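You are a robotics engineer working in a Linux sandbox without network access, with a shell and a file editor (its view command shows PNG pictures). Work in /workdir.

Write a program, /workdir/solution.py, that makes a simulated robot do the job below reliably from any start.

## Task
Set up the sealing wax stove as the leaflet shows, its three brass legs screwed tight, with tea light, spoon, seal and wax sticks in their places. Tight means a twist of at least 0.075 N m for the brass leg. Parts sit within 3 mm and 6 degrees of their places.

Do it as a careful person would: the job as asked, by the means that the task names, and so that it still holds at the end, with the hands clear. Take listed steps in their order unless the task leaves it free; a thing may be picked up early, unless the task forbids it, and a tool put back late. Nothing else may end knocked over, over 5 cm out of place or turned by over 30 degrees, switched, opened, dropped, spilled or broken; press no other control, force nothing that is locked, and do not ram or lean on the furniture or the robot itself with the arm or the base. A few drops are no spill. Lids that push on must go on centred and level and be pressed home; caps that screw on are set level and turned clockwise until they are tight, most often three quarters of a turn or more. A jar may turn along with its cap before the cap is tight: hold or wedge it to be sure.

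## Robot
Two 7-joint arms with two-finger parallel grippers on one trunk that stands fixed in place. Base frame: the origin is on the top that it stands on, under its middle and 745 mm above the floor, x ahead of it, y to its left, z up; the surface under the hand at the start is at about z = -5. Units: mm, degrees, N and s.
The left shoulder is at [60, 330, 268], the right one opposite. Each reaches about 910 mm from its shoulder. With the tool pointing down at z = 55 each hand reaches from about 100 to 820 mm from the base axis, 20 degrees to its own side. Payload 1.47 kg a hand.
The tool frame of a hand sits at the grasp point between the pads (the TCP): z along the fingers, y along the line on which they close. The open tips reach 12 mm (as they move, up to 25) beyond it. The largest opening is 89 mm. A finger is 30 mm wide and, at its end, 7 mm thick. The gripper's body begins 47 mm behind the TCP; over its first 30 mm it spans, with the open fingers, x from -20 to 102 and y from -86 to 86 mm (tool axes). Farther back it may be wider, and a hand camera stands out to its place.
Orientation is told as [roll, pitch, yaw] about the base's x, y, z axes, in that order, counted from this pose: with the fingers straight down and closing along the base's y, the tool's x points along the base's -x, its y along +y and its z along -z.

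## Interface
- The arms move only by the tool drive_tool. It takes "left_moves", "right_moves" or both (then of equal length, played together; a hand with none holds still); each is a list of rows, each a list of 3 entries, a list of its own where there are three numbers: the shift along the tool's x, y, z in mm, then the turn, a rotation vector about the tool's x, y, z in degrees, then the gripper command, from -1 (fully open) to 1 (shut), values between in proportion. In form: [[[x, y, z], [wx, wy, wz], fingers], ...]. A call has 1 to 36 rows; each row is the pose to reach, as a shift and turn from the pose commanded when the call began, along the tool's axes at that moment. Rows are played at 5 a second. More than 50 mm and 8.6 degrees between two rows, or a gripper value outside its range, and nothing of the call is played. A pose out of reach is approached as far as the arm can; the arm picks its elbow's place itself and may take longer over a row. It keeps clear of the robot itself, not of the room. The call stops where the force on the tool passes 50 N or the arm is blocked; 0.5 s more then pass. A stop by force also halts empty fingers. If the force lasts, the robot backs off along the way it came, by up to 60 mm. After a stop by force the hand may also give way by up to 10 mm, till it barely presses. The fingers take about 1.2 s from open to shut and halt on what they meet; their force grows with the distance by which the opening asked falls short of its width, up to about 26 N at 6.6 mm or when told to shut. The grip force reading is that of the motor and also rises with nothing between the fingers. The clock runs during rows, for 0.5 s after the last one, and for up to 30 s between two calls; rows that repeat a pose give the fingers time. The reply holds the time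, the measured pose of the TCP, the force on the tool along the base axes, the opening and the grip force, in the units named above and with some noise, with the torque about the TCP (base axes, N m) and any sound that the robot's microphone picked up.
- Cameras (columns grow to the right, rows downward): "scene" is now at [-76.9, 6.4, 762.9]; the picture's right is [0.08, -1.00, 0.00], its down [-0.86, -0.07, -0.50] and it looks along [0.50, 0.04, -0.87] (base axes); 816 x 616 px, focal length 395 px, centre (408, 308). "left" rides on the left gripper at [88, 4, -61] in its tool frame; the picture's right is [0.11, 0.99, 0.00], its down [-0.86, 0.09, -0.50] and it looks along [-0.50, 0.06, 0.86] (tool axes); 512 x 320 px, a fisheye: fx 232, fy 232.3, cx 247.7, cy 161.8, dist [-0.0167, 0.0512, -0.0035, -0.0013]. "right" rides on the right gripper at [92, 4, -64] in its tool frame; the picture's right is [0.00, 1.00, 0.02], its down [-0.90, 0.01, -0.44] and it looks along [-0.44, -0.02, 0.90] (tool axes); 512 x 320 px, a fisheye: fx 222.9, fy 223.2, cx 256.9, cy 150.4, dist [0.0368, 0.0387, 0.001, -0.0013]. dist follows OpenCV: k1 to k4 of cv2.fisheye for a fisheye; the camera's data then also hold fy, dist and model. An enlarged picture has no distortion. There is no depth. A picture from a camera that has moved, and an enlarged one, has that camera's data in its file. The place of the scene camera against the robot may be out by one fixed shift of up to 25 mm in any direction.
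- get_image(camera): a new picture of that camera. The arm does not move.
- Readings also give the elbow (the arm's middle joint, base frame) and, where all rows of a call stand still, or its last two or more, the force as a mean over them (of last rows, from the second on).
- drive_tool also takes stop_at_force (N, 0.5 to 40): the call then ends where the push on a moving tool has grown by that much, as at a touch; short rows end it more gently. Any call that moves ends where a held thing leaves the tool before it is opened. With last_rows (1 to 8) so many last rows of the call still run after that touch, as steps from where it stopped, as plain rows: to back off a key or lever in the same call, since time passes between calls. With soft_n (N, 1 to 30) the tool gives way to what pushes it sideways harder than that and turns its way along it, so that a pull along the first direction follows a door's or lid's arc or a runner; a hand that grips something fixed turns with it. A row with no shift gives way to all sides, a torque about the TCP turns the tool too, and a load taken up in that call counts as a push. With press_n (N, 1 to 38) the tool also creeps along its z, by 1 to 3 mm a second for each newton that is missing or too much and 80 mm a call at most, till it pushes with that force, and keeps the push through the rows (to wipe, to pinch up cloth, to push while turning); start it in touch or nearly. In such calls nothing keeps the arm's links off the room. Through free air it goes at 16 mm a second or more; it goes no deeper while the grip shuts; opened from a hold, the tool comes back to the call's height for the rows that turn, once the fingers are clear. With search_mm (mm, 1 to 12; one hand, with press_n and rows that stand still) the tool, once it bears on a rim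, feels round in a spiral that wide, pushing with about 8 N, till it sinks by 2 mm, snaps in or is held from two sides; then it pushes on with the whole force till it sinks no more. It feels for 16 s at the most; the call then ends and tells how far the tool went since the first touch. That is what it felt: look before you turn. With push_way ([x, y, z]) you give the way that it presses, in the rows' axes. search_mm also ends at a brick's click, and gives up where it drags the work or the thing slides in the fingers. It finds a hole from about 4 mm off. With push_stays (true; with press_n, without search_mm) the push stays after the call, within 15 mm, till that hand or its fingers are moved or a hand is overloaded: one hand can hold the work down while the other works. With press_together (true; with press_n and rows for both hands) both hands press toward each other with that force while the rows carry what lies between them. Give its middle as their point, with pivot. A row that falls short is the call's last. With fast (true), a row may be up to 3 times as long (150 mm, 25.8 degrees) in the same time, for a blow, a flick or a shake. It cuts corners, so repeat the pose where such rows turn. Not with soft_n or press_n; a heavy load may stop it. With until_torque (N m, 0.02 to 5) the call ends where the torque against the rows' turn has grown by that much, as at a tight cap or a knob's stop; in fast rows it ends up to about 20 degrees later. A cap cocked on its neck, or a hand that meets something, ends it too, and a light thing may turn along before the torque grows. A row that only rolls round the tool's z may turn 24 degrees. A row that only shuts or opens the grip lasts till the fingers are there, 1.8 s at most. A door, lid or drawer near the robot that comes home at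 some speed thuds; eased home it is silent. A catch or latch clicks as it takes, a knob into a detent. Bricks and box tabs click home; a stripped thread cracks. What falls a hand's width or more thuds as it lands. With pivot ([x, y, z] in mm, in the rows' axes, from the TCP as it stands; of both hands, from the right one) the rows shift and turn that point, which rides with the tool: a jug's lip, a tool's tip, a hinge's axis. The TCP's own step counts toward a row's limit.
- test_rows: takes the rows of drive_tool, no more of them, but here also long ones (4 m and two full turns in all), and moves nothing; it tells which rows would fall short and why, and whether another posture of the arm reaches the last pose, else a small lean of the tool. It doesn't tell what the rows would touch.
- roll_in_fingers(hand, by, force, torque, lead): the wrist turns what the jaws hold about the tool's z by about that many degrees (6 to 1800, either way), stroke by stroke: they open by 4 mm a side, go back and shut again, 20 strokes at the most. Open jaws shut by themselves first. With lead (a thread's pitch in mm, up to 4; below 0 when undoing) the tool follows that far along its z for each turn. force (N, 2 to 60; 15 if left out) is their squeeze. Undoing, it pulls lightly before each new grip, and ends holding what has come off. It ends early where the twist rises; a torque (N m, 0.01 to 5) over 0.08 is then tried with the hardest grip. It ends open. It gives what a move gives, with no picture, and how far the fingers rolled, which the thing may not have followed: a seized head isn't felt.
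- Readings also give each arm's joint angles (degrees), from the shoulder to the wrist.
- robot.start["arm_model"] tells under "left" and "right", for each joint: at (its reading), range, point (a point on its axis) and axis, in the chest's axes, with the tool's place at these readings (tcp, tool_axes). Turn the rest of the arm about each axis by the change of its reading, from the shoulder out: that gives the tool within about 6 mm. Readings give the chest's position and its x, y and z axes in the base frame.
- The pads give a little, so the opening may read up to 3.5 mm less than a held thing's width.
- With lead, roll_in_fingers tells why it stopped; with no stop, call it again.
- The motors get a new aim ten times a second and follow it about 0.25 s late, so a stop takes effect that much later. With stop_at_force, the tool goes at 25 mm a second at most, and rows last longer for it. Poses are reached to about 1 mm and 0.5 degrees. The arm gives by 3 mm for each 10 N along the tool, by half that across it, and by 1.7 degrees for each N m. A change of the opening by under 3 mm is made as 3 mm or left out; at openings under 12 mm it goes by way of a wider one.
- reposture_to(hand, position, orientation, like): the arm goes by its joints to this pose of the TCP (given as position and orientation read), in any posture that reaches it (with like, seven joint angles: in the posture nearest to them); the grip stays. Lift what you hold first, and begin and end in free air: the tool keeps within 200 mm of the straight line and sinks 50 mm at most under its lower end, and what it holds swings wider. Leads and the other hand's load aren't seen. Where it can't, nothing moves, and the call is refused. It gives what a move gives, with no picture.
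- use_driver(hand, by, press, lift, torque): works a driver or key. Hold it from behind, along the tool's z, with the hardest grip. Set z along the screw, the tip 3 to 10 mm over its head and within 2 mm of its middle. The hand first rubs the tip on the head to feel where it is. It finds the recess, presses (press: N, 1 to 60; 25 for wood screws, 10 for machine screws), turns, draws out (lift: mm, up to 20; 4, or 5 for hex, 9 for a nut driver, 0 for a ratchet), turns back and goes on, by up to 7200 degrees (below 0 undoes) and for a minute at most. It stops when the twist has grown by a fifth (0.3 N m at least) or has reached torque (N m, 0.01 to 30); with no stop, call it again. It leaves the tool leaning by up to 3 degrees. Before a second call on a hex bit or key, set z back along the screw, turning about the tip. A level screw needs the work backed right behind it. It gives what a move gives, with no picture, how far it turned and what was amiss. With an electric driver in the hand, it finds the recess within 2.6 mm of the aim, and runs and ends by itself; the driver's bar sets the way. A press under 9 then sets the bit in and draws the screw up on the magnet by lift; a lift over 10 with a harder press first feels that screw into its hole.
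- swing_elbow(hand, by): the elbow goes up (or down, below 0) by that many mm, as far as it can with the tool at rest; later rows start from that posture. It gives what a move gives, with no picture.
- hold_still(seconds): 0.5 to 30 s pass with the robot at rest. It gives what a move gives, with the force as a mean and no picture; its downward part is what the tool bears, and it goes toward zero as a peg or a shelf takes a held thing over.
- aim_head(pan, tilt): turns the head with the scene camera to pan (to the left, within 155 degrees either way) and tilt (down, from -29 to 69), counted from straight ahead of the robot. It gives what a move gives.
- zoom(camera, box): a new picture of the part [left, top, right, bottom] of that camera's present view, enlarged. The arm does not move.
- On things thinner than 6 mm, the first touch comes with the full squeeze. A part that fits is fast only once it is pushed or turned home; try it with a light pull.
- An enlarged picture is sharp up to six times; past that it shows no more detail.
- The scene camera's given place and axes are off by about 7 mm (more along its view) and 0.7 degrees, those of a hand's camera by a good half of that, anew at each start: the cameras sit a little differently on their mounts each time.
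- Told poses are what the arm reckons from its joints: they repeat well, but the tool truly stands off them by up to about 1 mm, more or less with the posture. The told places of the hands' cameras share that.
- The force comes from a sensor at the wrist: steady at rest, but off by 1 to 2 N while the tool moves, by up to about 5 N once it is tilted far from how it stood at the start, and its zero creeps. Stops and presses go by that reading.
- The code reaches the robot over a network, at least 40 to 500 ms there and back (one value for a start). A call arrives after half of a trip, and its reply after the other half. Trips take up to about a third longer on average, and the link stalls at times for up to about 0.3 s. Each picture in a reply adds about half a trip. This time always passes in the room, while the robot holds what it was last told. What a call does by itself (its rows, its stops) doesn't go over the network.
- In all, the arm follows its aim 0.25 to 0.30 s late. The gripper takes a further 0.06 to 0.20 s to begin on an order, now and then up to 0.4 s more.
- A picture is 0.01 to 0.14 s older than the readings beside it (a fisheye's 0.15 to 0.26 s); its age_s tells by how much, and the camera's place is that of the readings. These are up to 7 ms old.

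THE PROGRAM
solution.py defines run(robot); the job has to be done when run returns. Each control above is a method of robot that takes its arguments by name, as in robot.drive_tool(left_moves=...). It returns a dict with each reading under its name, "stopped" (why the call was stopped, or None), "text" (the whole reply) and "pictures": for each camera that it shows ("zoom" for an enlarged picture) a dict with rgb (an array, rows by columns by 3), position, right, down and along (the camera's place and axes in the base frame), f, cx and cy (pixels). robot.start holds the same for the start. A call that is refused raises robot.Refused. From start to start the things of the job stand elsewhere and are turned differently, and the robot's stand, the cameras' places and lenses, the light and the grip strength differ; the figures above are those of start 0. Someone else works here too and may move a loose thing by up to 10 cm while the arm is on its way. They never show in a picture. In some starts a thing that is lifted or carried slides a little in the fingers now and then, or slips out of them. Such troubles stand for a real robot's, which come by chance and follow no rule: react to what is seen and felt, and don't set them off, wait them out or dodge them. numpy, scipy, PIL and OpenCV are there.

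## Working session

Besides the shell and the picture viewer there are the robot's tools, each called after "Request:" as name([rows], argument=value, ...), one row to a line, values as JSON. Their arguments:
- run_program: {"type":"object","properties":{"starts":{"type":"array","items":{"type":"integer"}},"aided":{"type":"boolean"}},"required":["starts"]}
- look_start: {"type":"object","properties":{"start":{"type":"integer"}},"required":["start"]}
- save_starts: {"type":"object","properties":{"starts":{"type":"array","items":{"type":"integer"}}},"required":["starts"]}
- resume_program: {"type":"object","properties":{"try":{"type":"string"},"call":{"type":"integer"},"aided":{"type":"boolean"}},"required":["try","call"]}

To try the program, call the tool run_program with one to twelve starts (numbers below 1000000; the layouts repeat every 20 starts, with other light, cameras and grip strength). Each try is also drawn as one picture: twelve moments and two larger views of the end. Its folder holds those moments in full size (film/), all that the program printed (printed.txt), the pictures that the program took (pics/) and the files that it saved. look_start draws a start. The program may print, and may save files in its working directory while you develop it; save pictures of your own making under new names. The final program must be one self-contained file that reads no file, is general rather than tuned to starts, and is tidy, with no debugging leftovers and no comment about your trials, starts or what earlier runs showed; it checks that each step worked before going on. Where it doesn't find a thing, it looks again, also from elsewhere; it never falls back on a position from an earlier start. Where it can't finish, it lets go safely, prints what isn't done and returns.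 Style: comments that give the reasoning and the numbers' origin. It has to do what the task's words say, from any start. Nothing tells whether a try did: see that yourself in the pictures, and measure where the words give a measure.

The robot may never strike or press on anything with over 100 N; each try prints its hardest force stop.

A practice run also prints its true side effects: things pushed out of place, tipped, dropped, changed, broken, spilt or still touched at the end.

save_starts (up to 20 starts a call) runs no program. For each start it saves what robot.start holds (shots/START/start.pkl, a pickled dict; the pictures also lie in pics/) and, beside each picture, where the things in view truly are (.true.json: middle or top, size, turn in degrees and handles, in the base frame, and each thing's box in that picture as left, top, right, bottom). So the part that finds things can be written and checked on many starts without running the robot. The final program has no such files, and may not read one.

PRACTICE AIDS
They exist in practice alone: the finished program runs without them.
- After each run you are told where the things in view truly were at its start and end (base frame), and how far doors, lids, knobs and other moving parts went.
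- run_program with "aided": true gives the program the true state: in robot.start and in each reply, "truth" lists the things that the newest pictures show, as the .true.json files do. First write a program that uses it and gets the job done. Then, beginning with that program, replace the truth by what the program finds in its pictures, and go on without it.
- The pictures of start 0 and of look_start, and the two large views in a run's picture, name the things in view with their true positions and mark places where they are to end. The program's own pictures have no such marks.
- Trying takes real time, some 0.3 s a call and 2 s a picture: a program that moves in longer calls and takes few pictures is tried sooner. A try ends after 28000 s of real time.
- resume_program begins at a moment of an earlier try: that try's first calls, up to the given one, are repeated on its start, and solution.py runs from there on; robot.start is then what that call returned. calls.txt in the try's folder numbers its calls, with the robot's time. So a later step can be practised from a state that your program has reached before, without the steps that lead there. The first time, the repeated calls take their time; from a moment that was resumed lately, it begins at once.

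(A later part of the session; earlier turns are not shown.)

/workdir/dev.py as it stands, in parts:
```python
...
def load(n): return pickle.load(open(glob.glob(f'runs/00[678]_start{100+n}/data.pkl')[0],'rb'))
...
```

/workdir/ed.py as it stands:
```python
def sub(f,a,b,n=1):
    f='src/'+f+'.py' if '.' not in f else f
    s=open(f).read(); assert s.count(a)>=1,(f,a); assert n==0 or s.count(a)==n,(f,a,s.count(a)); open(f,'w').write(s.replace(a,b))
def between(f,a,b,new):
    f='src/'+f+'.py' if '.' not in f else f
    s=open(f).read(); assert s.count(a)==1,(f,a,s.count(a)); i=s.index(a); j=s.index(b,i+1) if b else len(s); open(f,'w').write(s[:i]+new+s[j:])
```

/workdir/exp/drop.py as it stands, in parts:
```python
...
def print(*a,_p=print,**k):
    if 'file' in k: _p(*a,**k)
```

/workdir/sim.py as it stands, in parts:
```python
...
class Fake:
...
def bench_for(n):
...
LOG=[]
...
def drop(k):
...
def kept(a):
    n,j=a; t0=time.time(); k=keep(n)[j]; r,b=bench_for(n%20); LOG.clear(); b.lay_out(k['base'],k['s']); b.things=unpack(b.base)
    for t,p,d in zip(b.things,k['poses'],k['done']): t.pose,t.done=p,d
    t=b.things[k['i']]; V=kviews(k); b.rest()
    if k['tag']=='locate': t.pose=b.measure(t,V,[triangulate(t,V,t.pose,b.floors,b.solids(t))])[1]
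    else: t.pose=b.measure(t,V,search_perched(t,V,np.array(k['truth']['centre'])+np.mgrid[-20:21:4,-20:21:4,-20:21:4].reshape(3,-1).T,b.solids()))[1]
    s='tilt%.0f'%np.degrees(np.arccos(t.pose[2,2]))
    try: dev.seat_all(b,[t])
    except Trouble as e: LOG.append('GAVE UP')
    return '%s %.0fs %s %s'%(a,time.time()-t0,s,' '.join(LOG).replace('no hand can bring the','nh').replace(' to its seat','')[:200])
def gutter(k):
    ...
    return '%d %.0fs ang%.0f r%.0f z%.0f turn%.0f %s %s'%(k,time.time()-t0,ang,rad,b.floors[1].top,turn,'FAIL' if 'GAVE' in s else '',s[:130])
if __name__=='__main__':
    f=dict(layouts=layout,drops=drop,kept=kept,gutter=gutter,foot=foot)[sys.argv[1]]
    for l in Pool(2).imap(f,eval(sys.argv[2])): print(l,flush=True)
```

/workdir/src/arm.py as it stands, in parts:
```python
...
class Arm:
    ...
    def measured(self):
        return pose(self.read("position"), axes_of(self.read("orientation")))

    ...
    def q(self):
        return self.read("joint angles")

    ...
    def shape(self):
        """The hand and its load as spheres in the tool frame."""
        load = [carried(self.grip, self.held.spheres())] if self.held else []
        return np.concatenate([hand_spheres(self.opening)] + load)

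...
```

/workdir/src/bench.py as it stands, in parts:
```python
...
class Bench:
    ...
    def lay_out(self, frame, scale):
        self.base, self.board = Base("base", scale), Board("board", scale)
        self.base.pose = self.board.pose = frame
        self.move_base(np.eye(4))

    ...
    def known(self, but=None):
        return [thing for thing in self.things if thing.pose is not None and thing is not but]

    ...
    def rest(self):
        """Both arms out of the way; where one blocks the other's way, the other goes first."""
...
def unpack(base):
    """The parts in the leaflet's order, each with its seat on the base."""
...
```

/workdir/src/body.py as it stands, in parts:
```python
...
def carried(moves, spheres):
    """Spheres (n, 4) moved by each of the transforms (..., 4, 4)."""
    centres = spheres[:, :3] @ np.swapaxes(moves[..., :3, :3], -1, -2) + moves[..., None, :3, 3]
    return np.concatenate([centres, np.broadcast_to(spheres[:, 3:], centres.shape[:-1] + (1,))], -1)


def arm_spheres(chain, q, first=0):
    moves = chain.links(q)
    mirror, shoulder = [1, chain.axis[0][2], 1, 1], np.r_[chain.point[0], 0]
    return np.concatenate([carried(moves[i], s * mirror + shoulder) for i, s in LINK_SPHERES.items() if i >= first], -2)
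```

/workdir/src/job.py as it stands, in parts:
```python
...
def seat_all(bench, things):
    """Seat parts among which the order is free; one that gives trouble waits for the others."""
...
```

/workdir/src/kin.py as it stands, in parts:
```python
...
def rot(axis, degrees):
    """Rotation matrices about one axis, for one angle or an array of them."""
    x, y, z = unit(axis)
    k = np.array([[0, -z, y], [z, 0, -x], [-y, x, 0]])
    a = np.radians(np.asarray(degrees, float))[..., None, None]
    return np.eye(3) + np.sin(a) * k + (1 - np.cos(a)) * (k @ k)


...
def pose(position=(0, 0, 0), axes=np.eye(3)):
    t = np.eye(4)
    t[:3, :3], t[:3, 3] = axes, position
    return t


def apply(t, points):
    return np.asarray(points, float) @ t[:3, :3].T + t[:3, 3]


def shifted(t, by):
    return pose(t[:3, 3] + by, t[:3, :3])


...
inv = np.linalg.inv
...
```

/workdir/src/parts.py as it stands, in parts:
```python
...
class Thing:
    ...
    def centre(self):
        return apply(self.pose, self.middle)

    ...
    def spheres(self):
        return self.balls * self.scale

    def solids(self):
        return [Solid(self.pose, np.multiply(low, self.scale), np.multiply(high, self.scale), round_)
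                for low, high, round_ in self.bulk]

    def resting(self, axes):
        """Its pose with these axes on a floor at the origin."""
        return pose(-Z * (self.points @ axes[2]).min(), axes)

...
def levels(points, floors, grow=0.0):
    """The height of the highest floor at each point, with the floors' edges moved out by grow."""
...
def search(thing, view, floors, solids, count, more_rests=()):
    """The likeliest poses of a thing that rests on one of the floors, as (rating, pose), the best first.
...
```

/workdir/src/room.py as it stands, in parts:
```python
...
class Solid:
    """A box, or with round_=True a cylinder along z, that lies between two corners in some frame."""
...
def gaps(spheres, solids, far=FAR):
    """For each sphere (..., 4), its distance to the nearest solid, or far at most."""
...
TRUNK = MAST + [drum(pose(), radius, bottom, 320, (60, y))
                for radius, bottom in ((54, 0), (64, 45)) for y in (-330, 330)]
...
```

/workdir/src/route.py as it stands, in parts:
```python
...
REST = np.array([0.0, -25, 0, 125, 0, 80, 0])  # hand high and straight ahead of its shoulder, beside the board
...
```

Request:
run_program(starts=[1060,1061,1062,1063,1064,1065,1066,1067,1068,1069,1070,1071])

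```text
start 1060: the program ran to its end; ended at 1605 s after 675 calls; force stops 0; side effects: none; picture: runs/037_start1060/film.png
truly, at the start (base frame, mm): red wax stick middle [274.0, -246.0, 47.0], turned -91.0 degrees; blue wax stick middle [304.0, -191.0, 47.0], turned 164.0 degrees; tea light middle [526.0, 145.0, 15.0], turned 70.0 degrees; wooden stove ring middle [424.0, 332.0, 12.0], turned 74.0 degrees; melting spoon middle [391.0, -131.0, 20.0], turned -2.0 degrees; seal stamp middle [208.0, -198.0, 46.0], turned 1.0 degrees; brass leg middle [231.0, 273.0, 10.0], turned 170.0 degrees; brass leg middle [277.0, 126.0, 15.0], turned 58.0 degrees; brass leg middle [264.0, -38.0, 15.0], turned 82.0 degrees; leaflet middle [650.0, 1.0, 128.0], turned -96.0 degrees; marble stove base middle [362.0, 31.0, 50.0], turned -96.0 degrees; green project board middle [382.0, 29.0, 8.0], turned -96.0 degrees
truly, at the end (base frame, mm): red wax stick middle [392.0, -27.0, 54.0], turned -6.0 degrees; blue wax stick middle [389.0, -59.0, 54.0], turned -95.0 degrees; tea light middle [367.0, 79.0, 30.0], turned 126.0 degrees; wooden stove ring middle [367.0, 80.0, 79.0], turned 144.0 degrees; melting spoon middle [363.0, 41.0, 83.0], turned -96.0 degrees; seal stamp middle [326.0, -42.0, 61.0], turned -21.0 degrees; brass leg middle [335.0, 65.0, 56.0], turned -123.0 degrees; brass leg middle [395.0, 59.0, 56.0], turned -46.0 degrees; brass leg middle [370.0, 114.0, 56.0], turned -43.0 degrees; marble stove base middle [362.0, 32.0, 50.0], turned -96.0 degrees; green project board middle [382.0, 29.0, 8.0], turned -96.0 degrees
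Leg tight at 0.150 N m.
Leg tight at 0.160 N m.
Leg tight at 0.180 N m.
The stove is set up.

start 1061: the program ran to its end; ended at 1583 s after 714 calls; force stops 0; side effects: none; picture: runs/037_start1061/film.png
truly, at the start (base frame, mm): red wax stick middle [249.0, -211.0, 39.0], turned 6.0 degrees; blue wax stick middle [247.0, -252.0, 39.0], turned 87.0 degrees; tea light middle [297.0, 175.0, 9.0], turned 55.0 degrees; wooden stove ring middle [466.0, 296.0, 6.0], turned -58.0 degrees; melting spoon middle [367.0, -174.0, 14.0], turned 116.0 degrees; seal stamp middle [207.0, 6.0, 38.0], turned 130.0 degrees; brass leg middle [253.0, 344.0, 2.0], turned 88.0 degrees; brass leg middle [231.0, 110.0, 8.0], turned -150.0 degrees; brass leg middle [170.0, 241.0, -3.0], turned 179.0 degrees; marble stove base middle [317.0, 11.0, 41.0], turned -93.0 degrees; green project board middle [335.0, 10.0, 2.0], turned -93.0 degrees; leaflet middle [609.0, -5.0, 123.0], turned -94.0 degrees
truly, at the end (base frame, mm): red wax stick middle [347.0, -42.0, 45.0], turned -4.0 degrees; blue wax stick middle [346.0, -74.0, 45.0], turned -4.0 degrees; tea light middle [320.0, 56.0, 23.0], turned 49.0 degrees; wooden stove ring middle [319.0, 57.0, 68.0], turned 147.0 degrees; melting spoon middle [317.0, 19.0, 73.0], turned -94.0 degrees; seal stamp middle [287.0, -59.0, 52.0], turned 154.0 degrees; brass leg middle [346.0, 38.0, 47.0], turned 14.0 degrees; brass leg middle [321.0, 88.0, 47.0], turned 154.0 degrees; brass leg middle [290.0, 41.0, 47.0], turned 165.0 degrees
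Setback: the brass leg slipped.
Leg tight at 0.120 N m.
Leg tight at 0.130 N m.
Leg tight at 0.130 N m.
The stove is set up.

start 1062: the program ran to its end; ended at 1496 s after 676 calls; force stops 0; side effects: none; picture: runs/037_start1062/film.png
truly, at the start (base frame, mm): red wax stick middle [247.0, -264.0, 48.0], turned 82.0 degrees; blue wax stick middle [269.0, -224.0, 48.0], turned 175.0 degrees; tea light middle [471.0, -45.0, 18.0], turned -111.0 degrees; wooden stove ring middle [447.0, 300.0, 15.0], turned -146.0 degrees; melting spoon middle [417.0, -174.0, 23.0], turned 81.0 degrees; seal stamp middle [208.0, -286.0, 47.0], turned 57.0 degrees; brass leg middle [273.0, 297.0, 18.0], turned -102.0 degrees; brass leg middle [234.0, 110.0, 18.0], turned 110.0 degrees; brass leg middle [203.0, 141.0, 18.0], turned -166.0 degrees; marble stove base middle [321.0, 6.0, 51.0], turned -89.0 degrees; green project board middle [340.0, 7.0, 12.0], turned -89.0 degrees; leaflet middle [610.0, 12.0, 132.0], turned -89.0 degrees
truly, at the end (base frame, mm): red wax stick middle [356.0, -45.0, 55.0], turned 92.0 degrees; blue wax stick middle [357.0, -77.0, 55.0], turned 91.0 degrees; tea light middle [321.0, 52.0, 32.0], turned 158.0 degrees; wooden stove ring middle [321.0, 51.0, 79.0], turned 31.0 degrees; melting spoon middle [321.0, 14.0, 83.0], turned -89.0 degrees; seal stamp middle [297.0, -68.0, 62.0], turned 34.0 degrees; brass leg middle [320.0, 85.0, 57.0], turned 156.0 degrees; brass leg middle [292.0, 35.0, 57.0], turned -159.0 degrees; brass leg middle [349.0, 36.0, 57.0], turned 56.0 degrees; leaflet middle [610.0, 12.0, 132.0], turned -89.0 degrees
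Leg tight at 0.150 N m.
Leg tight at 0.140 N m.
Leg tight at 0.140 N m.
The stove is set up.

start 1063: the program ran to its end; ended at 1557 s after 717 calls; force stops 0; side effects: none; picture: runs/037_start1063/film.png
truly, at the start (base frame, mm): red wax stick middle [261.0, -280.0, 42.0], turned -5.0 degrees; blue wax stick middle [256.0, -239.0, 42.0], turned -78.0 degrees; tea light middle [390.0, -3.0, 12.0], turned -141.0 degrees; wooden stove ring middle [325.0, 293.0, 9.0], turned 168.0 degrees; melting spoon middle [404.0, -189.0, 17.0], turned 160.0 degrees; seal stamp middle [178.0, -9.0, 41.0], turned -75.0 degrees; brass leg middle [228.0, 280.0, 12.0], turned 48.0 degrees; brass leg middle [92.0, 93.0, 0.0], turned 167.0 degrees; brass leg middle [182.0, 88.0, 12.0], turned -88.0 degrees; leaflet middle [571.0, 49.0, 126.0], turned -85.0 degrees; marble stove base middle [288.0, -6.0, 45.0], turned -84.0 degrees; green project board middle [307.0, -4.0, 6.0], turned -84.0 degrees
truly, at the end (base frame, mm): red wax stick middle [327.0, -53.0, 49.0], turned 7.0 degrees; blue wax stick middle [331.0, -86.0, 49.0], turned -175.0 degrees; tea light middle [283.0, 41.0, 26.0], turned 75.0 degrees; wooden stove ring middle [284.0, 40.0, 72.0], turned 36.0 degrees; melting spoon middle [287.0, 3.0, 77.0], turned -84.0 degrees; seal stamp middle [270.0, -81.0, 55.0], turned 155.0 degrees; brass leg middle [257.0, 21.0, 51.0], turned -74.0 degrees; brass leg middle [313.0, 27.0, 51.0], turned 71.0 degrees; brass leg middle [280.0, 73.0, 51.0], turned 95.0 degrees; leaflet middle [571.0, 49.0, 126.0], turned -85.0 degrees
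Leg tight at 0.120 N m.
Setback: the brass leg is no longer where it was.
Leg tight at 0.130 N m.
Leg tight at 0.110 N m.
The stove is set up.

start 1064: the program ran to its end; ended at 2312 s after 941 calls; force stops 0; side effects: none; picture: runs/037_start1064/film.png
truly, at the start (base frame, mm): red wax stick middle [255.0, -284.0, 47.0], turned 179.0 degrees; blue wax stick middle [234.0, -327.0, 47.0], turned 23.0 degrees; tea light middle [473.0, -100.0, 17.0], turned 164.0 degrees; wooden stove ring middle [369.0, 279.0, 10.0], turned -60.0 degrees; melting spoon middle [378.0, -245.0, 22.0], turned 98.0 degrees; seal stamp middle [212.0, -60.0, 46.0], turned 72.0 degrees; brass leg middle [261.0, 228.0, 17.0], turned -18.0 degrees; brass leg middle [140.0, -96.0, 6.0], turned 7.0 degrees; brass leg middle [199.0, 10.0, 17.0], turned -27.0 degrees; leaflet middle [595.0, -51.0, 131.0], turned -89.0 degrees; marble stove base middle [306.0, -57.0, 49.0], turned -89.0 degrees; green project board middle [325.0, -57.0, 11.0], turned -89.0 degrees
truly, at the end (base frame, mm): red wax stick middle [341.0, -107.0, 53.0], turned -179.0 degrees; blue wax stick middle [341.0, -140.0, 53.0], turned -89.0 degrees; tea light middle [307.0, -12.0, 31.0], turned -75.0 degrees; wooden stove ring middle [306.0, -12.0, 77.0], turned 151.0 degrees; melting spoon middle [307.0, -49.0, 81.0], turned -89.0 degrees; seal stamp middle [281.0, -129.0, 60.0], turned -104.0 degrees; brass leg middle [305.0, 21.0, 55.0], turned 86.0 degrees; brass leg middle [278.0, -29.0, 55.0], turned -18.0 degrees; brass leg middle [334.0, -28.0, 55.0], turned -90.0 degrees; leaflet middle [595.0, -51.0, 131.0], turned -89.0 degrees; marble stove base middle [306.0, -56.0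, 49.0], turned -89.0 degrees; green project board middle [325.0, -57.0, 11.0], turned -89.0 degrees
Setback: the brass leg slipped.
Leg tight at 0.150 N m.
Leg tight at 0.130 N m.
Setback: the brass leg slipped.
Setback: the brass leg is no longer where it was.
Leg tight at 0.140 N m.
Setback: the tea light slipped.
The stove is set up.

start 1065: the program ran to its end; ended at 1659 s after 756 calls; force stops 0; side effects: none; picture: runs/037_start1065/film.png
truly, at the start (base frame, mm): red wax stick middle [275.0, -202.0, 45.0], turned 91.0 degrees; blue wax stick middle [285.0, -136.0, 45.0], turned 0.0 degrees; tea light middle [451.0, 48.0, 15.0], turned 171.0 degrees; wooden stove ring middle [362.0, 406.0, 7.0], turned -126.0 degrees; melting spoon middle [335.0, -130.0, 14.0], turned -100.0 degrees; seal stamp middle [227.0, 130.0, 44.0], turned -103.0 degrees; brass leg middle [207.0, 297.0, 15.0], turned 164.0 degrees; brass leg middle [166.0, 38.0, 4.0], turned 166.0 degrees; brass leg middle [224.0, 50.0, 15.0], turned -122.0 degrees; leaflet middle [606.0, 75.0, 129.0], turned -89.0 degrees; marble stove base middle [326.0, 64.0, 47.0], turned -89.0 degrees; green project board middle [344.0, 64.0, 9.0], turned -89.0 degrees
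truly, at the end (base frame, mm): red wax stick middle [359.0, 14.0, 51.0], turned 90.0 degrees; blue wax stick middle [360.0, -18.0, 51.0], turned 1.0 degrees; tea light middle [325.0, 110.0, 29.0], turned -71.0 degrees; wooden stove ring middle [325.0, 110.0, 74.0], turned -89.0 degrees; melting spoon middle [325.0, 72.0, 79.0], turned -89.0 degrees; seal stamp middle [300.0, -7.0, 58.0], turned -14.0 degrees; brass leg middle [297.0, 93.0, 53.0], turned -11.0 degrees; brass leg middle [353.0, 94.0, 53.0], turned 156.0 degrees; brass leg middle [324.0, 142.0, 53.0], turned -94.0 degrees; leaflet middle [606.0, 75.0, 129.0], turned -89.0 degrees; marble stove base middle [325.0, 65.0, 47.0], turned -89.0 degrees; green project board middle [344.0, 64.0, 9.0], turned -89.0 degrees
Leg tight at 0.110 N m.
Leg tight at 0.120 N m.
Leg tight at 0.110 N m.
The stove is set up.

start 1066: the program ran to its end; ended at 1522 s after 680 calls; force stops 0; side effects: none; picture: runs/037_start1066/film.png
truly, at the start (base frame, mm): red wax stick middle [266.0, -327.0, 42.0], turned -2.0 degrees; blue wax stick middle [275.0, -351.0, 42.0], turned 98.0 degrees; tea light middle [441.0, -79.0, 10.0], turned 53.0 degrees; wooden stove ring middle [396.0, 205.0, 7.0], turned -109.0 degrees; melting spoon middle [383.0, -265.0, 15.0], turned 26.0 degrees; seal stamp middle [221.0, -288.0, 41.0], turned -76.0 degrees; brass leg middle [234.0, 159.0, 10.0], turned 139.0 degrees; brass leg middle [226.0, -153.0, 10.0], turned 127.0 degrees; brass leg middle [163.0, -17.0, -2.0], turned -91.0 degrees; marble stove base middle [330.0, -77.0, 44.0], turned -84.0 degrees; green project board middle [350.0, -75.0, 3.0], turned -84.0 degrees; leaflet middle [618.0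, -49.0, 123.0], turned -84.0 degrees
truly, at the end (base frame, mm): red wax stick middle [370.0, -128.0, 49.0], turned -85.0 degrees; blue wax stick middle [374.0, -161.0, 49.0], turned 5.0 degrees; tea light middle [326.0, -29.0, 25.0], turned 90.0 degrees; wooden stove ring middle [326.0, -29.0, 73.0], turned -84.0 degrees; melting spoon middle [330.0, -67.0, 78.0], turned -85.0 degrees; seal stamp middle [310.0, -156.0, 56.0], turned -60.0 degrees; brass leg middle [322.0, 5.0, 51.0], turned -18.0 degrees; brass leg middle [357.0, -43.0, 51.0], turned 109.0 degrees; brass leg middle [297.0, -49.0, 51.0], turned 12.0 degrees; marble stove base middle [330.0, -76.0, 44.0], turned -85.0 degrees; green project board middle [350.0, -75.0, 3.0], turned -84.0 degrees; leaflet middle [618.0, -49.0, 123.0], turned -84.0 degrees
Leg tight at 0.110 N m.
Leg tight at 0.140 N m.
Leg tight at 0.130 N m.
The stove is set up.

start 1067: the program ran to its end; ended at 1579 s after 737 calls; force stops 0; side effects: none; picture: runs/037_start1067/film.png
truly, at the start (base frame, mm): red wax stick middle [299.0, -245.0, 48.0], turned -95.0 degrees; blue wax stick middle [277.0, -286.0, 48.0], turned 22.0 degrees; tea light middle [486.0, -41.0, 18.0], turned -152.0 degrees; wooden stove ring middle [440.0, 243.0, 15.0], turned -53.0 degrees; melting spoon middle [452.0, -220.0, 17.0], turned 174.0 degrees; seal stamp middle [272.0, -198.0, 47.0], turned 166.0 degrees; brass leg middle [306.0, 204.0, 18.0], turned -113.0 degrees; brass leg middle [181.0, 174.0, 6.0], turned -3.0 degrees; brass leg middle [243.0, -4.0, 18.0], turned 7.0 degrees; marble stove base middle [348.0, -13.0, 51.0], turned -88.0 degrees; leaflet middle [645.0, -11.0, 132.0], turned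 -89.0 degrees; green project board middle [367.0, -12.0, 11.0], turned -88.0 degrees
truly, at the end (base frame, mm): red wax stick middle [384.0, -65.0, 55.0], turned -178.0 degrees; blue wax stick middle [385.0, -97.0, 55.0], turned -88.0 degrees; tea light middle [347.0, 33.0, 32.0], turned -106.0 degrees; wooden stove ring middle [346.0, 33.0, 79.0], turned -88.0 degrees; melting spoon middle [348.0, -4.0, 83.0], turned -87.0 degrees; seal stamp middle [324.0, -88.0, 62.0], turned 97.0 degrees; brass leg middle [375.0, 17.0, 57.0], turned -7.0 degrees; brass leg middle [318.0, 15.0, 57.0], turned -105.0 degrees; brass leg middle [345.0, 66.0, 57.0], turned 52.0 degrees; marble stove base middle [348.0, -13.0, 51.0], turned -88.0 degrees; green project board middle [367.0, -12.0, 11.0], turned -88.0 degrees
Leg tight at 0.150 N m.
Leg tight at 0.130 N m.
Leg tight at 0.150 N m.
Setback: the stove ring is no longer where it was.
The stove is set up.

start 1068: the program ran to its end; ended at 2055 s after 891 calls; force stops 0; side effects: none; picture: runs/037_start1068/film.png
truly, at the start (base frame, mm): red wax stick middle [189.0, -228.0, 42.0], turned -3.0 degrees; blue wax stick middle [201.0, -293.0, 42.0], turned 91.0 degrees; tea light middle [426.0, 57.0, 11.0], turned -3.0 degrees; wooden stove ring middle [313.0, 339.0, 4.0], turned 92.0 degrees; melting spoon middle [387.0, -196.0, 11.0], turned -106.0 degrees; seal stamp middle [83.0, -27.0, 4.0], turned 90.0 degrees; brass leg middle [158.0, 240.0, 11.0], turned -179.0 degrees; brass leg middle [196.0, 13.0, 11.0], turned 160.0 degrees; brass leg middle [155.0, -124.0, 11.0], turned -98.0 degrees; leaflet middle [566.0, -18.0, 125.0], turned -90.0 degrees; marble stove base middle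 [271.0, 0.0, 44.0], turned -91.0 degrees; green project board middle [290.0, 0.0, 5.0], turned -91.0 degrees
truly, at the end (base frame, mm): red wax stick middle [304.0, -53.0, 48.0], turned -1.0 degrees; blue wax stick middle [303.0, -86.0, 48.0], turned 88.0 degrees; tea light middle [272.0, 45.0, 26.0], turned 102.0 degrees; wooden stove ring middle [272.0, 45.0, 72.0], turned 29.0 degrees; melting spoon middle [272.0, 10.0, 76.0], turned -91.0 degrees; seal stamp middle [243.0, -73.0, 55.0], turned 98.0 degrees; brass leg middle [273.0, 78.0, 50.0], turned 124.0 degrees; brass leg middle [300.0, 28.0, 50.0], turned 55.0 degrees; brass leg middle [243.0, 29.0, 50.0], turned 50.0 degrees; leaflet middle [566.0, -18.0, 125.0], turned -90.0 degrees
Setback: the brass leg slipped.
Leg tight at 0.120 N m.
Leg tight at 0.140 N m.
Setback: the right arm does not keep to its way.
Leg tight at 0.130 N m.
Setback: no clear way for the left arm.
The stove is set up.

start 1069: the program ran to its end; ended at 1861 s after 838 calls; force stops 0; side effects: none; picture: runs/037_start1069/film.png
truly, at the start (base frame, mm): red wax stick middle [287.0, -287.0, 49.0], turned 95.0 degrees; blue wax stick middle [292.0, -330.0, 49.0], turned 95.0 degrees; tea light middle [376.0, 118.0, 18.0], turned -13.0 degrees; wooden stove ring middle [371.0, 270.0, 15.0], turned -116.0 degrees; melting spoon middle [388.0, -257.0, 22.0], turned 66.0 degrees; seal stamp middle [157.0, -246.0, 10.0], turned -85.0 degrees; brass leg middle [188.0, 179.0, 17.0], turned -23.0 degrees; brass leg middle [224.0, 6.0, 17.0], turned 74.0 degrees; brass leg middle [158.0, 69.0, 5.0], turned 74.0 degrees; marble stove base middle [324.0, -43.0, 52.0], turned -85.0 degrees; green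 project board middle [343.0, -42.0, 11.0], turned -85.0 degrees; leaflet middle [616.0, -11.0, 131.0], turned -83.0 degrees
truly, at the end (base frame, mm): red wax stick middle [365.0, -94.0, 56.0], turned 96.0 degrees; blue wax stick middle [367.0, -128.0, 56.0], turned 6.0 degrees; tea light middle [320.0, 5.0, 32.0], turned -139.0 degrees; wooden stove ring middle [320.0, 5.0, 81.0], turned 35.0 degrees; melting spoon middle [323.0, -34.0, 85.0], turned -85.0 degrees; seal stamp middle [304.0, -121.0, 63.0], turned -147.0 degrees; brass leg middle [351.0, -10.0, 58.0], turned -173.0 degrees; brass leg middle [317.0, 39.0, 58.0], turned -20.0 degrees; brass leg middle [292.0, -15.0, 58.0], turned -136.0 degrees; marble stove base middle [324.0, -42.0, 52.0], turned -85.0 degrees; green project board middle [343.0, -42.0, 11.0], turned -85.0 degrees; leaflet middle [616.0, -11.0, 131.0], turned -83.0 degrees
Leg tight at 0.170 N m.
Leg tight at 0.140 N m.
Leg tight at 0.140 N m.
Setback: the stove ring slipped.
Setback: the seal slipped.
Setback: the seal slipped.
The stove is set up.

start 1070: the program ran to its end; ended at 1586 s after 736 calls; force stops 0; side effects: none; picture: runs/037_start1070/film.png
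truly, at the start (base frame, mm): red wax stick middle [278.0, -197.0, 48.0], turned -74.0 degrees; blue wax stick middle [274.0, -156.0, 48.0], turned 98.0 degrees; tea light middle [441.0, 91.0, 18.0], turned -141.0 degrees; wooden stove ring middle [308.0, 387.0, 15.0], turned 174.0 degrees; melting spoon middle [433.0, -26.0, 17.0], turned -75.0 degrees; seal stamp middle [171.0, -157.0, 36.0], turned -7.0 degrees; brass leg middle [251.0, 316.0, 17.0], turned 161.0 degrees; brass leg middle [246.0, 206.0, 17.0], turned 15.0 degrees; brass leg middle [209.0, 86.0, 17.0], turned -95.0 degrees; leaflet middle [599.0, 98.0, 131.0], turned -86.0 degrees; marble stove base middle [310.0, 81.0, 51.0], turned -85.0 degrees; green project board middle [329.0, 82.0, 11.0], turned -85.0 degrees
truly, at the end (base frame, mm): red wax stick middle [349.0, 32.0, 55.0], turned -85.0 degrees; blue wax stick middle [352.0, -1.0, 55.0], turned -175.0 degrees; tea light middle [305.0, 128.0, 32.0], turned 173.0 degrees; wooden stove ring middle [305.0, 127.0, 79.0], turned 36.0 degrees; melting spoon middle [309.0, 90.0, 84.0], turned -85.0 degrees; seal stamp middle [290.0, 5.0, 62.0], turned 43.0 degrees; brass leg middle [335.0, 113.0, 57.0], turned -38.0 degrees; brass leg middle [302.0, 160.0, 57.0], turned 129.0 degrees; brass leg middle [278.0, 108.0, 57.0], turned -87.0 degrees; leaflet middle [599.0, 98.0, 131.0], turned -86.0 degrees; marble stove base middle [309.0, 82.0, 51.0], turned -85.0 degrees; green project board middle [329.0, 82.0, 11.0], turned -85.0 degrees
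Leg tight at 0.150 N m.
Leg tight at 0.120 N m.
Leg tight at 0.160 N m.
Setback: the blue wax stick slipped.
The stove is set up.

start 1071: the program ran to its end; ended at 1897 s after 806 calls; force stops 0; side effects: none; picture: runs/037_start1071/film.png
truly, at the start (base frame, mm): red wax stick middle [309.0, -300.0, 48.0], turned 96.0 degrees; blue wax stick middle [326.0, -254.0, 48.0], turned 100.0 degrees; tea light middle [454.0, 103.0, 17.0], turned 65.0 degrees; wooden stove ring middle [393.0, 275.0, 14.0], turned 120.0 degrees; melting spoon middle [477.0, -148.0, 16.0], turned -93.0 degrees; seal stamp middle [264.0, -102.0, 47.0], turned 17.0 degrees; brass leg middle [301.0, 204.0, 17.0], turned -152.0 degrees; brass leg middle [218.0, 92.0, 17.0], turned 99.0 degrees; brass leg middle [173.0, 75.0, 5.0], turned -50.0 degrees; marble stove base middle [340.0, -20.0, 51.0], turned -84.0 degrees; green project board middle [359.0, -18.0, 11.0], turned -84.0 degrees; leaflet middle [627.0, 9.0, 131.0], turned -84.0 degrees
truly, at the end (base frame, mm): red wax stick middle [380.0, -69.0, 55.0], turned 6.0 degrees; blue wax stick middle [383.0, -101.0, 55.0], turned 6.0 degrees; tea light middle [335.0, 27.0, 32.0], turned -69.0 degrees; wooden stove ring middle [335.0, 27.0, 79.0], turned 36.0 degrees; melting spoon middle [339.0, -11.0, 83.0], turned -84.0 degrees; seal stamp middle [321.0, -97.0, 62.0], turned -159.0 degrees; brass leg middle [365.0, 13.0, 57.0], turned -164.0 degrees; brass leg middle [307.0, 7.0, 57.0], turned 7.0 degrees; brass leg middle [331.0, 61.0, 57.0], turned 56.0 degrees; marble stove base middle [339.0, -19.0, 51.0], turned -84.0 degrees; green project board middle [359.0, -18.0, 11.0], turned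 -84.0 degrees
Leg tight at 0.140 N m.
Leg tight at 0.140 N m.
Setback: the brass leg slipped.
Leg tight at 0.140 N m.
Setback: the tea light slipped.
The stove is set up.
```

```bash
cd /workdir; f=runs/037_start1068/log.txt; grep -B7 -A12 "no clear way" $f | cut -c1-175; cat > x16.py <<'E'
import re,glob,sys,ast,numpy as np
out=[]
for f in [f for r in sys.argv[1:] for f in sorted(glob.glob(f'runs/{r}_*/log.txt'))]:
    for l in open(f):
        m=re.search(r'^\s+(\d+) (\S+) .* F (\[.*?\])',l)
        if m: out.append((round(np.linalg.norm(ast.literal_eval(m[3])),1),f.split('start')[1][:-8],m[1],m[2]))
print(*['%s N %s #%s %s;'%o for o in sorted(out)[-8:]])
E
python x16.py 035 037
```

```text
    692 drive l 1691.7 [373.3, 193.6, 61.9] [0.2, 45.3, 100.1] F [-0.1, -1.2, 0.2] [0.08, 0.09, 0.01] w 38.5 0.0 q7 -146.1   
    693 drive l 1694.8 [373.1, 193.4, 34.8] [0.2, 45.3, 100.1] F [0.4, -1.3, 0.3] [0.1, 0.14, -0.04] w 38.5 0.0 q7 -153.2   
    694 drive l 1696.6 [373.1, 193.4, 34.8] [0.2, 45.3, 100.1] F [0.5, -1.2, 0.5] [0.09, 0.14, -0.04] w 22.8 25.7 q7 -153.1   
    695 drive l 1698.7 [372.9, 193.3, 61.5] [0.2, 45.3, 100.1] F [0.4, -0.9, -0.7] [0.0, 0.13, -0.05] w 22.8 26.0 q7 -146.2   
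    696 drive l 1699.8 [372.9, 193.3, 61.4] [0.2, 45.3, 100.1] F [0.4, -0.8, -0.6] [0.0, 0.13, -0.05] w 22.8 25.6 q7 -146.2   
    697 drive l 1701.8 [368.7, 221.7, 115.0] [0.1, 45.3, 100.1] F [-0.1, -1.1, -0.5] [0.04, 0.08, 0.01] w 22.8 25.5 q7 -133.5   
#697 put seal False [ 182.63 -147.42   72.45] [ -0. -45. 120.] open 38.76 q [ 69.98  51.23   2.13  60.72   7.33 112.18  12.  ]
#697 TROUBLE no clear way for the left arm 
#698 base [ 0.52 -0.29 -0.  ] 0.63
#702 [61] held seal 0.48 [374.2 191.   96.2] tilt 90.3
#702 grip change [ 0.03 -0.09 -0.45] [ 0.06 -0.01 -0.38] kept 0.48 slid 0.52 own 0.98
#702 put seal False [ 276.48 -165.82   72.16] [  0.44 -44.98 179.46] open 38.80 q [51.19 41.43  0.76 79.85 33.34 90.2  42.  ]
    703 repos l 1714.5 [341.8, 140.3, 146.1] [35.0, 32.5, 128.8] F [-0.4, -1.2, -0.8] [0.03, 0.06, -0.03] w 22.8 25.8 q7 -90.2 dq 1  
    704 drive l 1719.5 [321.0, 51.6, 153.6] [46.4, 2.9, 138.6] F [-0.2, -1.2, -0.9] [0.05, 0.1, -0.14] w 22.8 25.9 q7 -49.1   
    705 repos l 1721.3 [302.3, -50.6, 163.3] [37.3, -28.4, 147.8] F [-0.1, -1.2, -0.4] [0.11, 0.04, -0.21] w 22.8 25.5 q7 -3.3 dq 2  
    706 repos l 1722.7 [296.5, -112.7, 150.9] [23.1, -40.3, 159.7] F [-0.4, -0.7, -1.2] [0.06, 0.11, -0.19] w 22.8 25.6 q7 19.9 dq 3  
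    707 repos l 1724.1 [276.4, -166.4, 127.0] [0.6, -45.0, 179.4] F [-0.1, -1.4, -0.7] [0.15, 0.07, -0.26] w 22.8 25.6 q7 42.1 dq 1  
    708 drive l 1726.8 [276.3, -165.5, 81.4] [0.7, -45.1, 179.3] F [-0.5, -1.1, -0.8] [0.12, 0.04, -0.24] w 22.8 25.7 q7 39.6   
#711 [62] held seal 0.48 [ 256.7 -166.    51.1] tilt 0.1
#711 grip change [-0.87  0.38  0.56] [ 0.01  0.03 -0.05] kept 0.48 slid 0.57 own 0.93
4.8 N 1029 #634 drive; 4.8 N 1065 #118 repos; 4.9 N 1055 #628 drive; 4.9 N 1068 #758 drive; 4.9 N 1070 #719 drive; 5.3 N 1054 #692 drive; 5.6 N 1035 #496 drive; 6.9 N 1068 #810 drive;
```

```bash
cd /workdir && cat > e.py <<'E'
from ed import *
sub('sim.py','''if __name__=='__main__':
    f=dict(''','''def mixed(k):
    t0=time.time(); rng=np.random.default_rng(k); n=k%20; r,b=bench_for(n); LOG.clear(); T=b.things; old=b.base.pose; P=[(t.pose,t.done) for t in T]
    new=pose([rng.uniform(258,372),rng.uniform(-155,110),old[2,3]],rot(Z,rng.uniform(-98,-82))); b.lay_out(new,b.base.scale); T=b.things=unpack(b.base)
    for t,(p,d) in zip(T,P):
        t.done=d
        if d: t.pose=p; continue
        for j in range(3000):
            at=new@inv(old)@p
            if type(t) is not Stick and not(type(t) in(Spoon,Ring) and j==0):
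                axes=t.stands[-1] if type(t) is Leg or type(t) is Seal and k%5==0 else t.stands[0]; c=apply(at,t.middle)+np.r_[rng.normal(0,25+j/20,2),0]
                at=pose([c[0],c[1],0],rot(Z,rng.uniform(0,360)))@shifted(t.resting(axes),-axes@t.middle*[1,1,0]); L=levels(apply(at,t.points),b.floors); at=shifted(at,Z*L.max())
                if np.ptp(L)>1 or L.max()>b.floors[0].top+1 or gaps(np.c_[apply(at,t.points),0*t.points[:,0]],[s for s in b.solids()+[u for v,(q,e) in zip(T[7:],P[7:]) for u in [Solid(new@inv(old)@q,(-6,-6,0),(6,6,80))]] if s not in b.floors[:2]]).min()<6: continue
            elif type(t) is not Stick and gaps(carried(at,t.spheres()),[u for o in b.known(t) for u in o.solids()]+TRUNK).min()<3: continue
            break
        t.pose=at
    try:
        b.rest()
        for g in (T[:3],T[3:4],T[4:5],T[5:6],T[6:7],T[7:]): dev.seat_all(b,g)
    except Trouble as e: LOG.append('!GAVE UP %s %s'%(e,[t.centre.round() for t in g if not t.done and t.pose is not None]))
    return '%d %.0fs n%d room%.0f base%s sb%d %s'%(k,time.time()-t0,r.n,r.minroom,new[:2,3].round(),max(t.setbacks for t in T),' '.join(dict.fromkeys(l for l in LOG if l[0]=='!' and l!='!replan'))[-260:])
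if __name__=='__main__':
    f=dict(mixed=mixed,''')
E
python e.py; python sim.py mixed "range(80)" > pics/mixed.txt 2>&1; echo done
```

```text
Still running in the background as job /tmp/bash_jobs.1000/827326cfd693 (pid 15032).
```

```bash
cd /workdir && for i in $(seq 56); do [ -f /tmp/bash_jobs.1000/827326cfd693/rc ] && break; sleep 10; done; wc -l pics/mixed.txt; grep -v "sb0" pics/mixed.txt | cut -c1-230 | head -40
```

```text
64 pics/mixed.txt
35 94s n337 room5 base[297. -33.] sb1 !no clear way for the left arm
```

```bash
cd /workdir && for i in $(seq 56); do [ -f /tmp/bash_jobs.1000/827326cfd693/rc ] && break; sleep 10; done; wc -l pics/mixed.txt; grep -v "sb0" pics/mixed.txt | cut -c1-230 | head -20; awk '{print $4}' pics/mixed.txt | sed 's/room//' | sort -n | head -8 | tr '\n' ' '
```

```text
140 pics/mixed.txt
35 94s n337 room5 base[297. -33.] sb1 !no clear way for the left arm
75 123s n359 room5 base[ 282. -114.] sb1 !no clear way for the left arm>27@87lie !replan>28@92lie>28@92lie
multiprocessing.pool.RemoteTraceback: 
"""
Traceback (most recent call last):
  File "src/bench.py", line 91, in rest
    right.rest()
    ~~~~~~~~~~^^
  File "src/arm.py", line 116, in rest
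    self.travel(goal, [self.chain.forward(goal)])
    ~~~~~~~~~~~^^^^^^^^^^^^^^^^^^^^^^^^^^^^^^^^^^
  File "src/arm.py", line 104, in travel
    if route.take(way[0]):
       ~~~~~~~~~~^^^^^^^^
  File "src/route.py", line 114, in take
    stops = self.stops()
  File "src/route.py", line 81, in stops
    way = self.detour()
  File "src/route.py", line 73, in detour
    raise Trouble(f"no clear way for the {self.arm.hand} arm")
        
```

```bash
cd /workdir && sed -n '/RemoteTraceback/,$p' pics/mixed.txt | grep -E "File|Error|Trouble" | cut -c1-130 | head -24; grep -E "^7[5-9] " pics/mixed.txt | cut -c1-80
```

```text
  File "src/bench.py", line 91, in rest
  File "src/arm.py", line 116, in rest
  File "src/arm.py", line 104, in travel
  File "src/route.py", line 114, in take
  File "src/route.py", line 81, in stops
  File "src/route.py", line 73, in detour
    raise Trouble(f"no clear way for the {self.arm.hand} arm")
dev.Trouble: no clear way for the right arm
  File "/workdir/sim.py", line 145, in mixed
  File "src/bench.py", line 94, in rest
  File "src/arm.py", line 116, in rest
  File "src/arm.py", line 104, in travel
  File "src/route.py", line 114, in take
  File "src/route.py", line 81, in stops
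  File "src/route.py", line 73, in detour
    raise Trouble(f"no clear way for the {self.arm.hand} arm")
dev.Trouble: no clear way for the right arm
  File "/workdir/sim.py", line 147, in mixed
    except Trouble as e: LOG.append('!GAVE UP %s %s'%(e,[t.centre.round() for t in g if not t.done and t.pose is not None]))
UnboundLocalError: cannot access local variable 'g' where it is not associated with a value
  File "/workdir/sim.py", line 151, in <module>
UnboundLocalError: cannot access local variable 'g' where it is not associated with a value
75 123s n359 room5 base[ 282. -114.] sb1 !no clear way for the left arm>27@87lie
```

```bash
cd /workdir && cat > y17.py <<'E'
import sim,dev
from sim import *
np.set_printoptions(precision=0,suppress=True,linewidth=200)
def one(k):
    rng=np.random.default_rng(k); n=k%20; r,b=bench_for(n); old=b.base.pose; b.things=[]
    new=pose([rng.uniform(258,372),rng.uniform(-155,110) if k<1000 else rng.uniform(30,125),old[2,3]],rot(Z,rng.uniform(-98,-82))) if k>=20 else old
    b.lay_out(new,b.base.scale); a=b.arms[1]; g0=gaps(arm_spheres(a.chain,a.q,1),b.solids(),200.).min(); g1=gaps(arm_spheres(a.chain,REST,1),b.solids(),200.).min(); h0=min(gaps(carried(c.measured(),c.shape()),b.solids(),200.).min() for c in b.arms); r.n=20
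    try: b.rest(); s='ok'
    except Trouble as e: s=str(e)
    return k,'%s yaw%.0f start%.0f rest%.0f hand%.0f min%.0f'%(new[:2,3],np.degrees(np.arctan2(new[1,0],new[0,0])),g0,g1,h0,r.minroom),s,g0
if __name__=='__main__':
    R=Pool(2).map(one,eval(sys.argv[1]))
    for k,t,s,g in sorted(R,key=lambda r:r[3])[:int(sys.argv[2])]: print(k,t,s)
    print(len(R),'failed:',[(k,round(g)) for k,t,s,g in R if s!='ok'])
E
python y17.py "list(range(20))+[76]" 6; timeout 500 python y17.py "range(1000,1100)" 0; python - <<'E'
import pickle,numpy as np
S=pickle.load(open('/workdir/starts.pkl','rb'))
Q=np.array([S[n]['right_joint angles'] for n in S]); print(Q.min(0),Q.max(0)); print([(n,S[n]['right_joint angles'][:3]) for n in (0,5,10,12,16)])
E
```

```text
76 [350. 106.] yaw-87 start-146 rest54 hand-157 min15 no clear way for the right arm
8 [271.   0.] yaw-91 start5 rest7 hand69 min6 ok
0 [362.  31.] yaw-96 start8 rest34 hand122 min8 ok
13 [295. -57.] yaw-89 start14 rest13 hand77 min10 ok
14 [283. -10.] yaw-89 start15 rest16 hand72 min14 ok
12 [263.  50.] yaw-91 start17 rest8 hand82 min8 ok
21 failed: [(76, -146)]
100 failed: [(1016, -136), (1036, -162), (1044, -147), (1056, -100), (1064, -105), (1068, -112), (1069, -123), (1076, -81), (1096, -186)]
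[ -83.5  -47.6  -60.2  111.1  -32.9   72.3 -150.1] [ 92.4  -8.5  32.2 132.1  16.9  90.3 149.7]
[(0, [61.3, -29.6, -23.8]), (5, [56.3, -23.2, -18.9]), (10, [44.4, -8.5, -15.4]), (12, [39.9, -11.0, -0.4]), (16, [-83.5, -36.4, -3.8])]
```

```bash
cd /workdir; (python sim.py drops "range(1000,1200)" > pics/drops.txt 2>&1 &) ; sleep 570; wc -l pics/drops.txt
```

```text
61 pics/drops.txt
```

```bash
cd /workdir && for i in $(seq 57); do pgrep -f "sim.py drops" >/dev/null || break; [ $(wc -l < pics/drops.txt) -ge 200 ] && break; sleep 10; done; wc -l pics/drops.txt; grep -E "!(no|the)|GAVE" pics/drops.txt | sed 's/no hand can bring the/nh/g; s/ to its seat//g' | cut -c1-170 | head -24
```

```text
142 pics/drops.txt
1038 41s room13 [-67.  66. -14.] legR20>14@97lie legR44 !replan !replan !replan !replan !replan !the right arm does not keep to its way legL27>62@95 legL0>0@121
1088 22s room7 [  55. -169.  -20.] !replan seaL44>45@84 !no clear way for the left arm seaL0>0@114
1114 40s room-118 [218. -36. -16.] redL0>90@200>64@419lie !the red wax stick has turned too far in the fingers>64@445lie>64@445lie !replan>76@522lie !replan>90@940>89@940
1116 8s room18 [43. 10.  5.] !nh red wax stick !nh red wax stick !nh red wax stick !nh red wax stick !no 
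```

```bash
cd /workdir && for i in $(seq 57); do [ $(wc -l < pics/drops.txt) -ge 200 ] && break; sleep 10; done; wc -l pics/drops.txt; grep -E "GAVE" pics/drops.txt | cut -c1-70; echo; grep -E "room-|room[0-3] " pics/drops.txt | cut -c1-120; tail -58 pics/drops.txt | grep -E "!(no|the)" | sed 's/no hand can bring the/nh/g; s/ to its seat//g' | cut -c1-150 | head -12
```

```text
225 pics/drops.txt

1114 40s room-118 [218. -36. -16.] redL0>90@200>64@419lie !the red wax stick has turned too far in the fingers>64@445lie
1193 21s room3 [175.  17. -12.] spoR28>90@162lie>89@162lie !the spoon has turned too far in the fingers>89@162lie>90@162
1175 2s room18 [-236.  -27.  -16.] rinR0 !replan !replan !replan !replan !replan !the right arm does not keep to its way rinR0>0@170
1182 59s room28 [ 77.  89. -11.] spoR20 !no clear way for the right arm>20@110lie !replan !replan !replan !replan !replan>20@322lie !replan !replan !r
1183 19s room8 [ 83.  65. -11.] bluL0>0@95 seaR0>0@127 !nh spoon !nh spoon !nh spoon !nh spoon !no hand can 
1191 73s room22 [127. 109. -11.] spoR20 !replan !replan !replan !replan !replan !the right arm does not keep to its way>20@109lie !replan !replan !rep
1192 42s room8 [ 34. 108. -11.] spoR6 !replan !replan !replan !replan !replan !the right arm does not keep to its way>6@230lie !replan !replan !replan
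1193 21s room3 [175.  17. -12.] spoR28>90@162lie>89@162lie !the spoon has turned too far in the fingers>89@162lie>90@162lie>89@162lie>90@162lie spoL7>
```

```bash
cd /workdir && cat > y16.py <<'E'
import sim,dev
from sim import *
def fn(*a):
    if a[0] in('replan','pick','put','TROUBLE','choice','line up'): print(*a)
dev.note=fn
np.set_printoptions(precision=0,suppress=True,linewidth=200)
_d=Fake.drive_tool
def d(s,**kw):
    r=_d(s,**kw); h='left' if 'left_moves' in kw else 'right'
    if r['text']: print('  drive',r['text'],r[h+'_position'],s.q[h])
    return r
Fake.drive_tool=d
print(drop(int(sys.argv[1])))
E
python y16.py 1114 | cut -c1-170 | head -12
```

```text
choice 0 127.59605006764917
choice 1 95.16758799593552
pick red wax stick left [ 240. -198.   37.] [  0.   0. -70.] open 26.658645219341032 q [  42.   27.   34.  104.  -18.   54. -167.]
put red wax stick False [390. 149.  82.] [ 180.   90. -100.] open 26.658645219341032 q [ -11.   26.    0.  136.   70.   96. -162.]
line up 42.299756188207255 0.2974066709235503
  drive out of reach [-380.  318.  282.] [ 175.  118.  175.  121. -175.  178. -175.]
  drive out of reach [-210.  332.  364.] [ 175.  118.  175.  181. -175.  178. -160.]
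line up 734.1417876456487 154.22601374071505
TROUBLE the red wax stick has turned too far in the fingers 
put red wax stick False [390. 149.  82.] [ 180.   90. -100.] open 26.158645219341032 q [ -11.   26.    0.  136.   70.   96. -162.]
put red wax stick False [390. 149.  82.] [ 180.   90. -100.] open 26.158645219341032 q [ -11.   26.    0.  136.   70.   96. -162.]
replan [ 137.  101.   92.  152. -109.  177. -124.] [ -11.   26.    0.  136.   70.   96. -162.]
```

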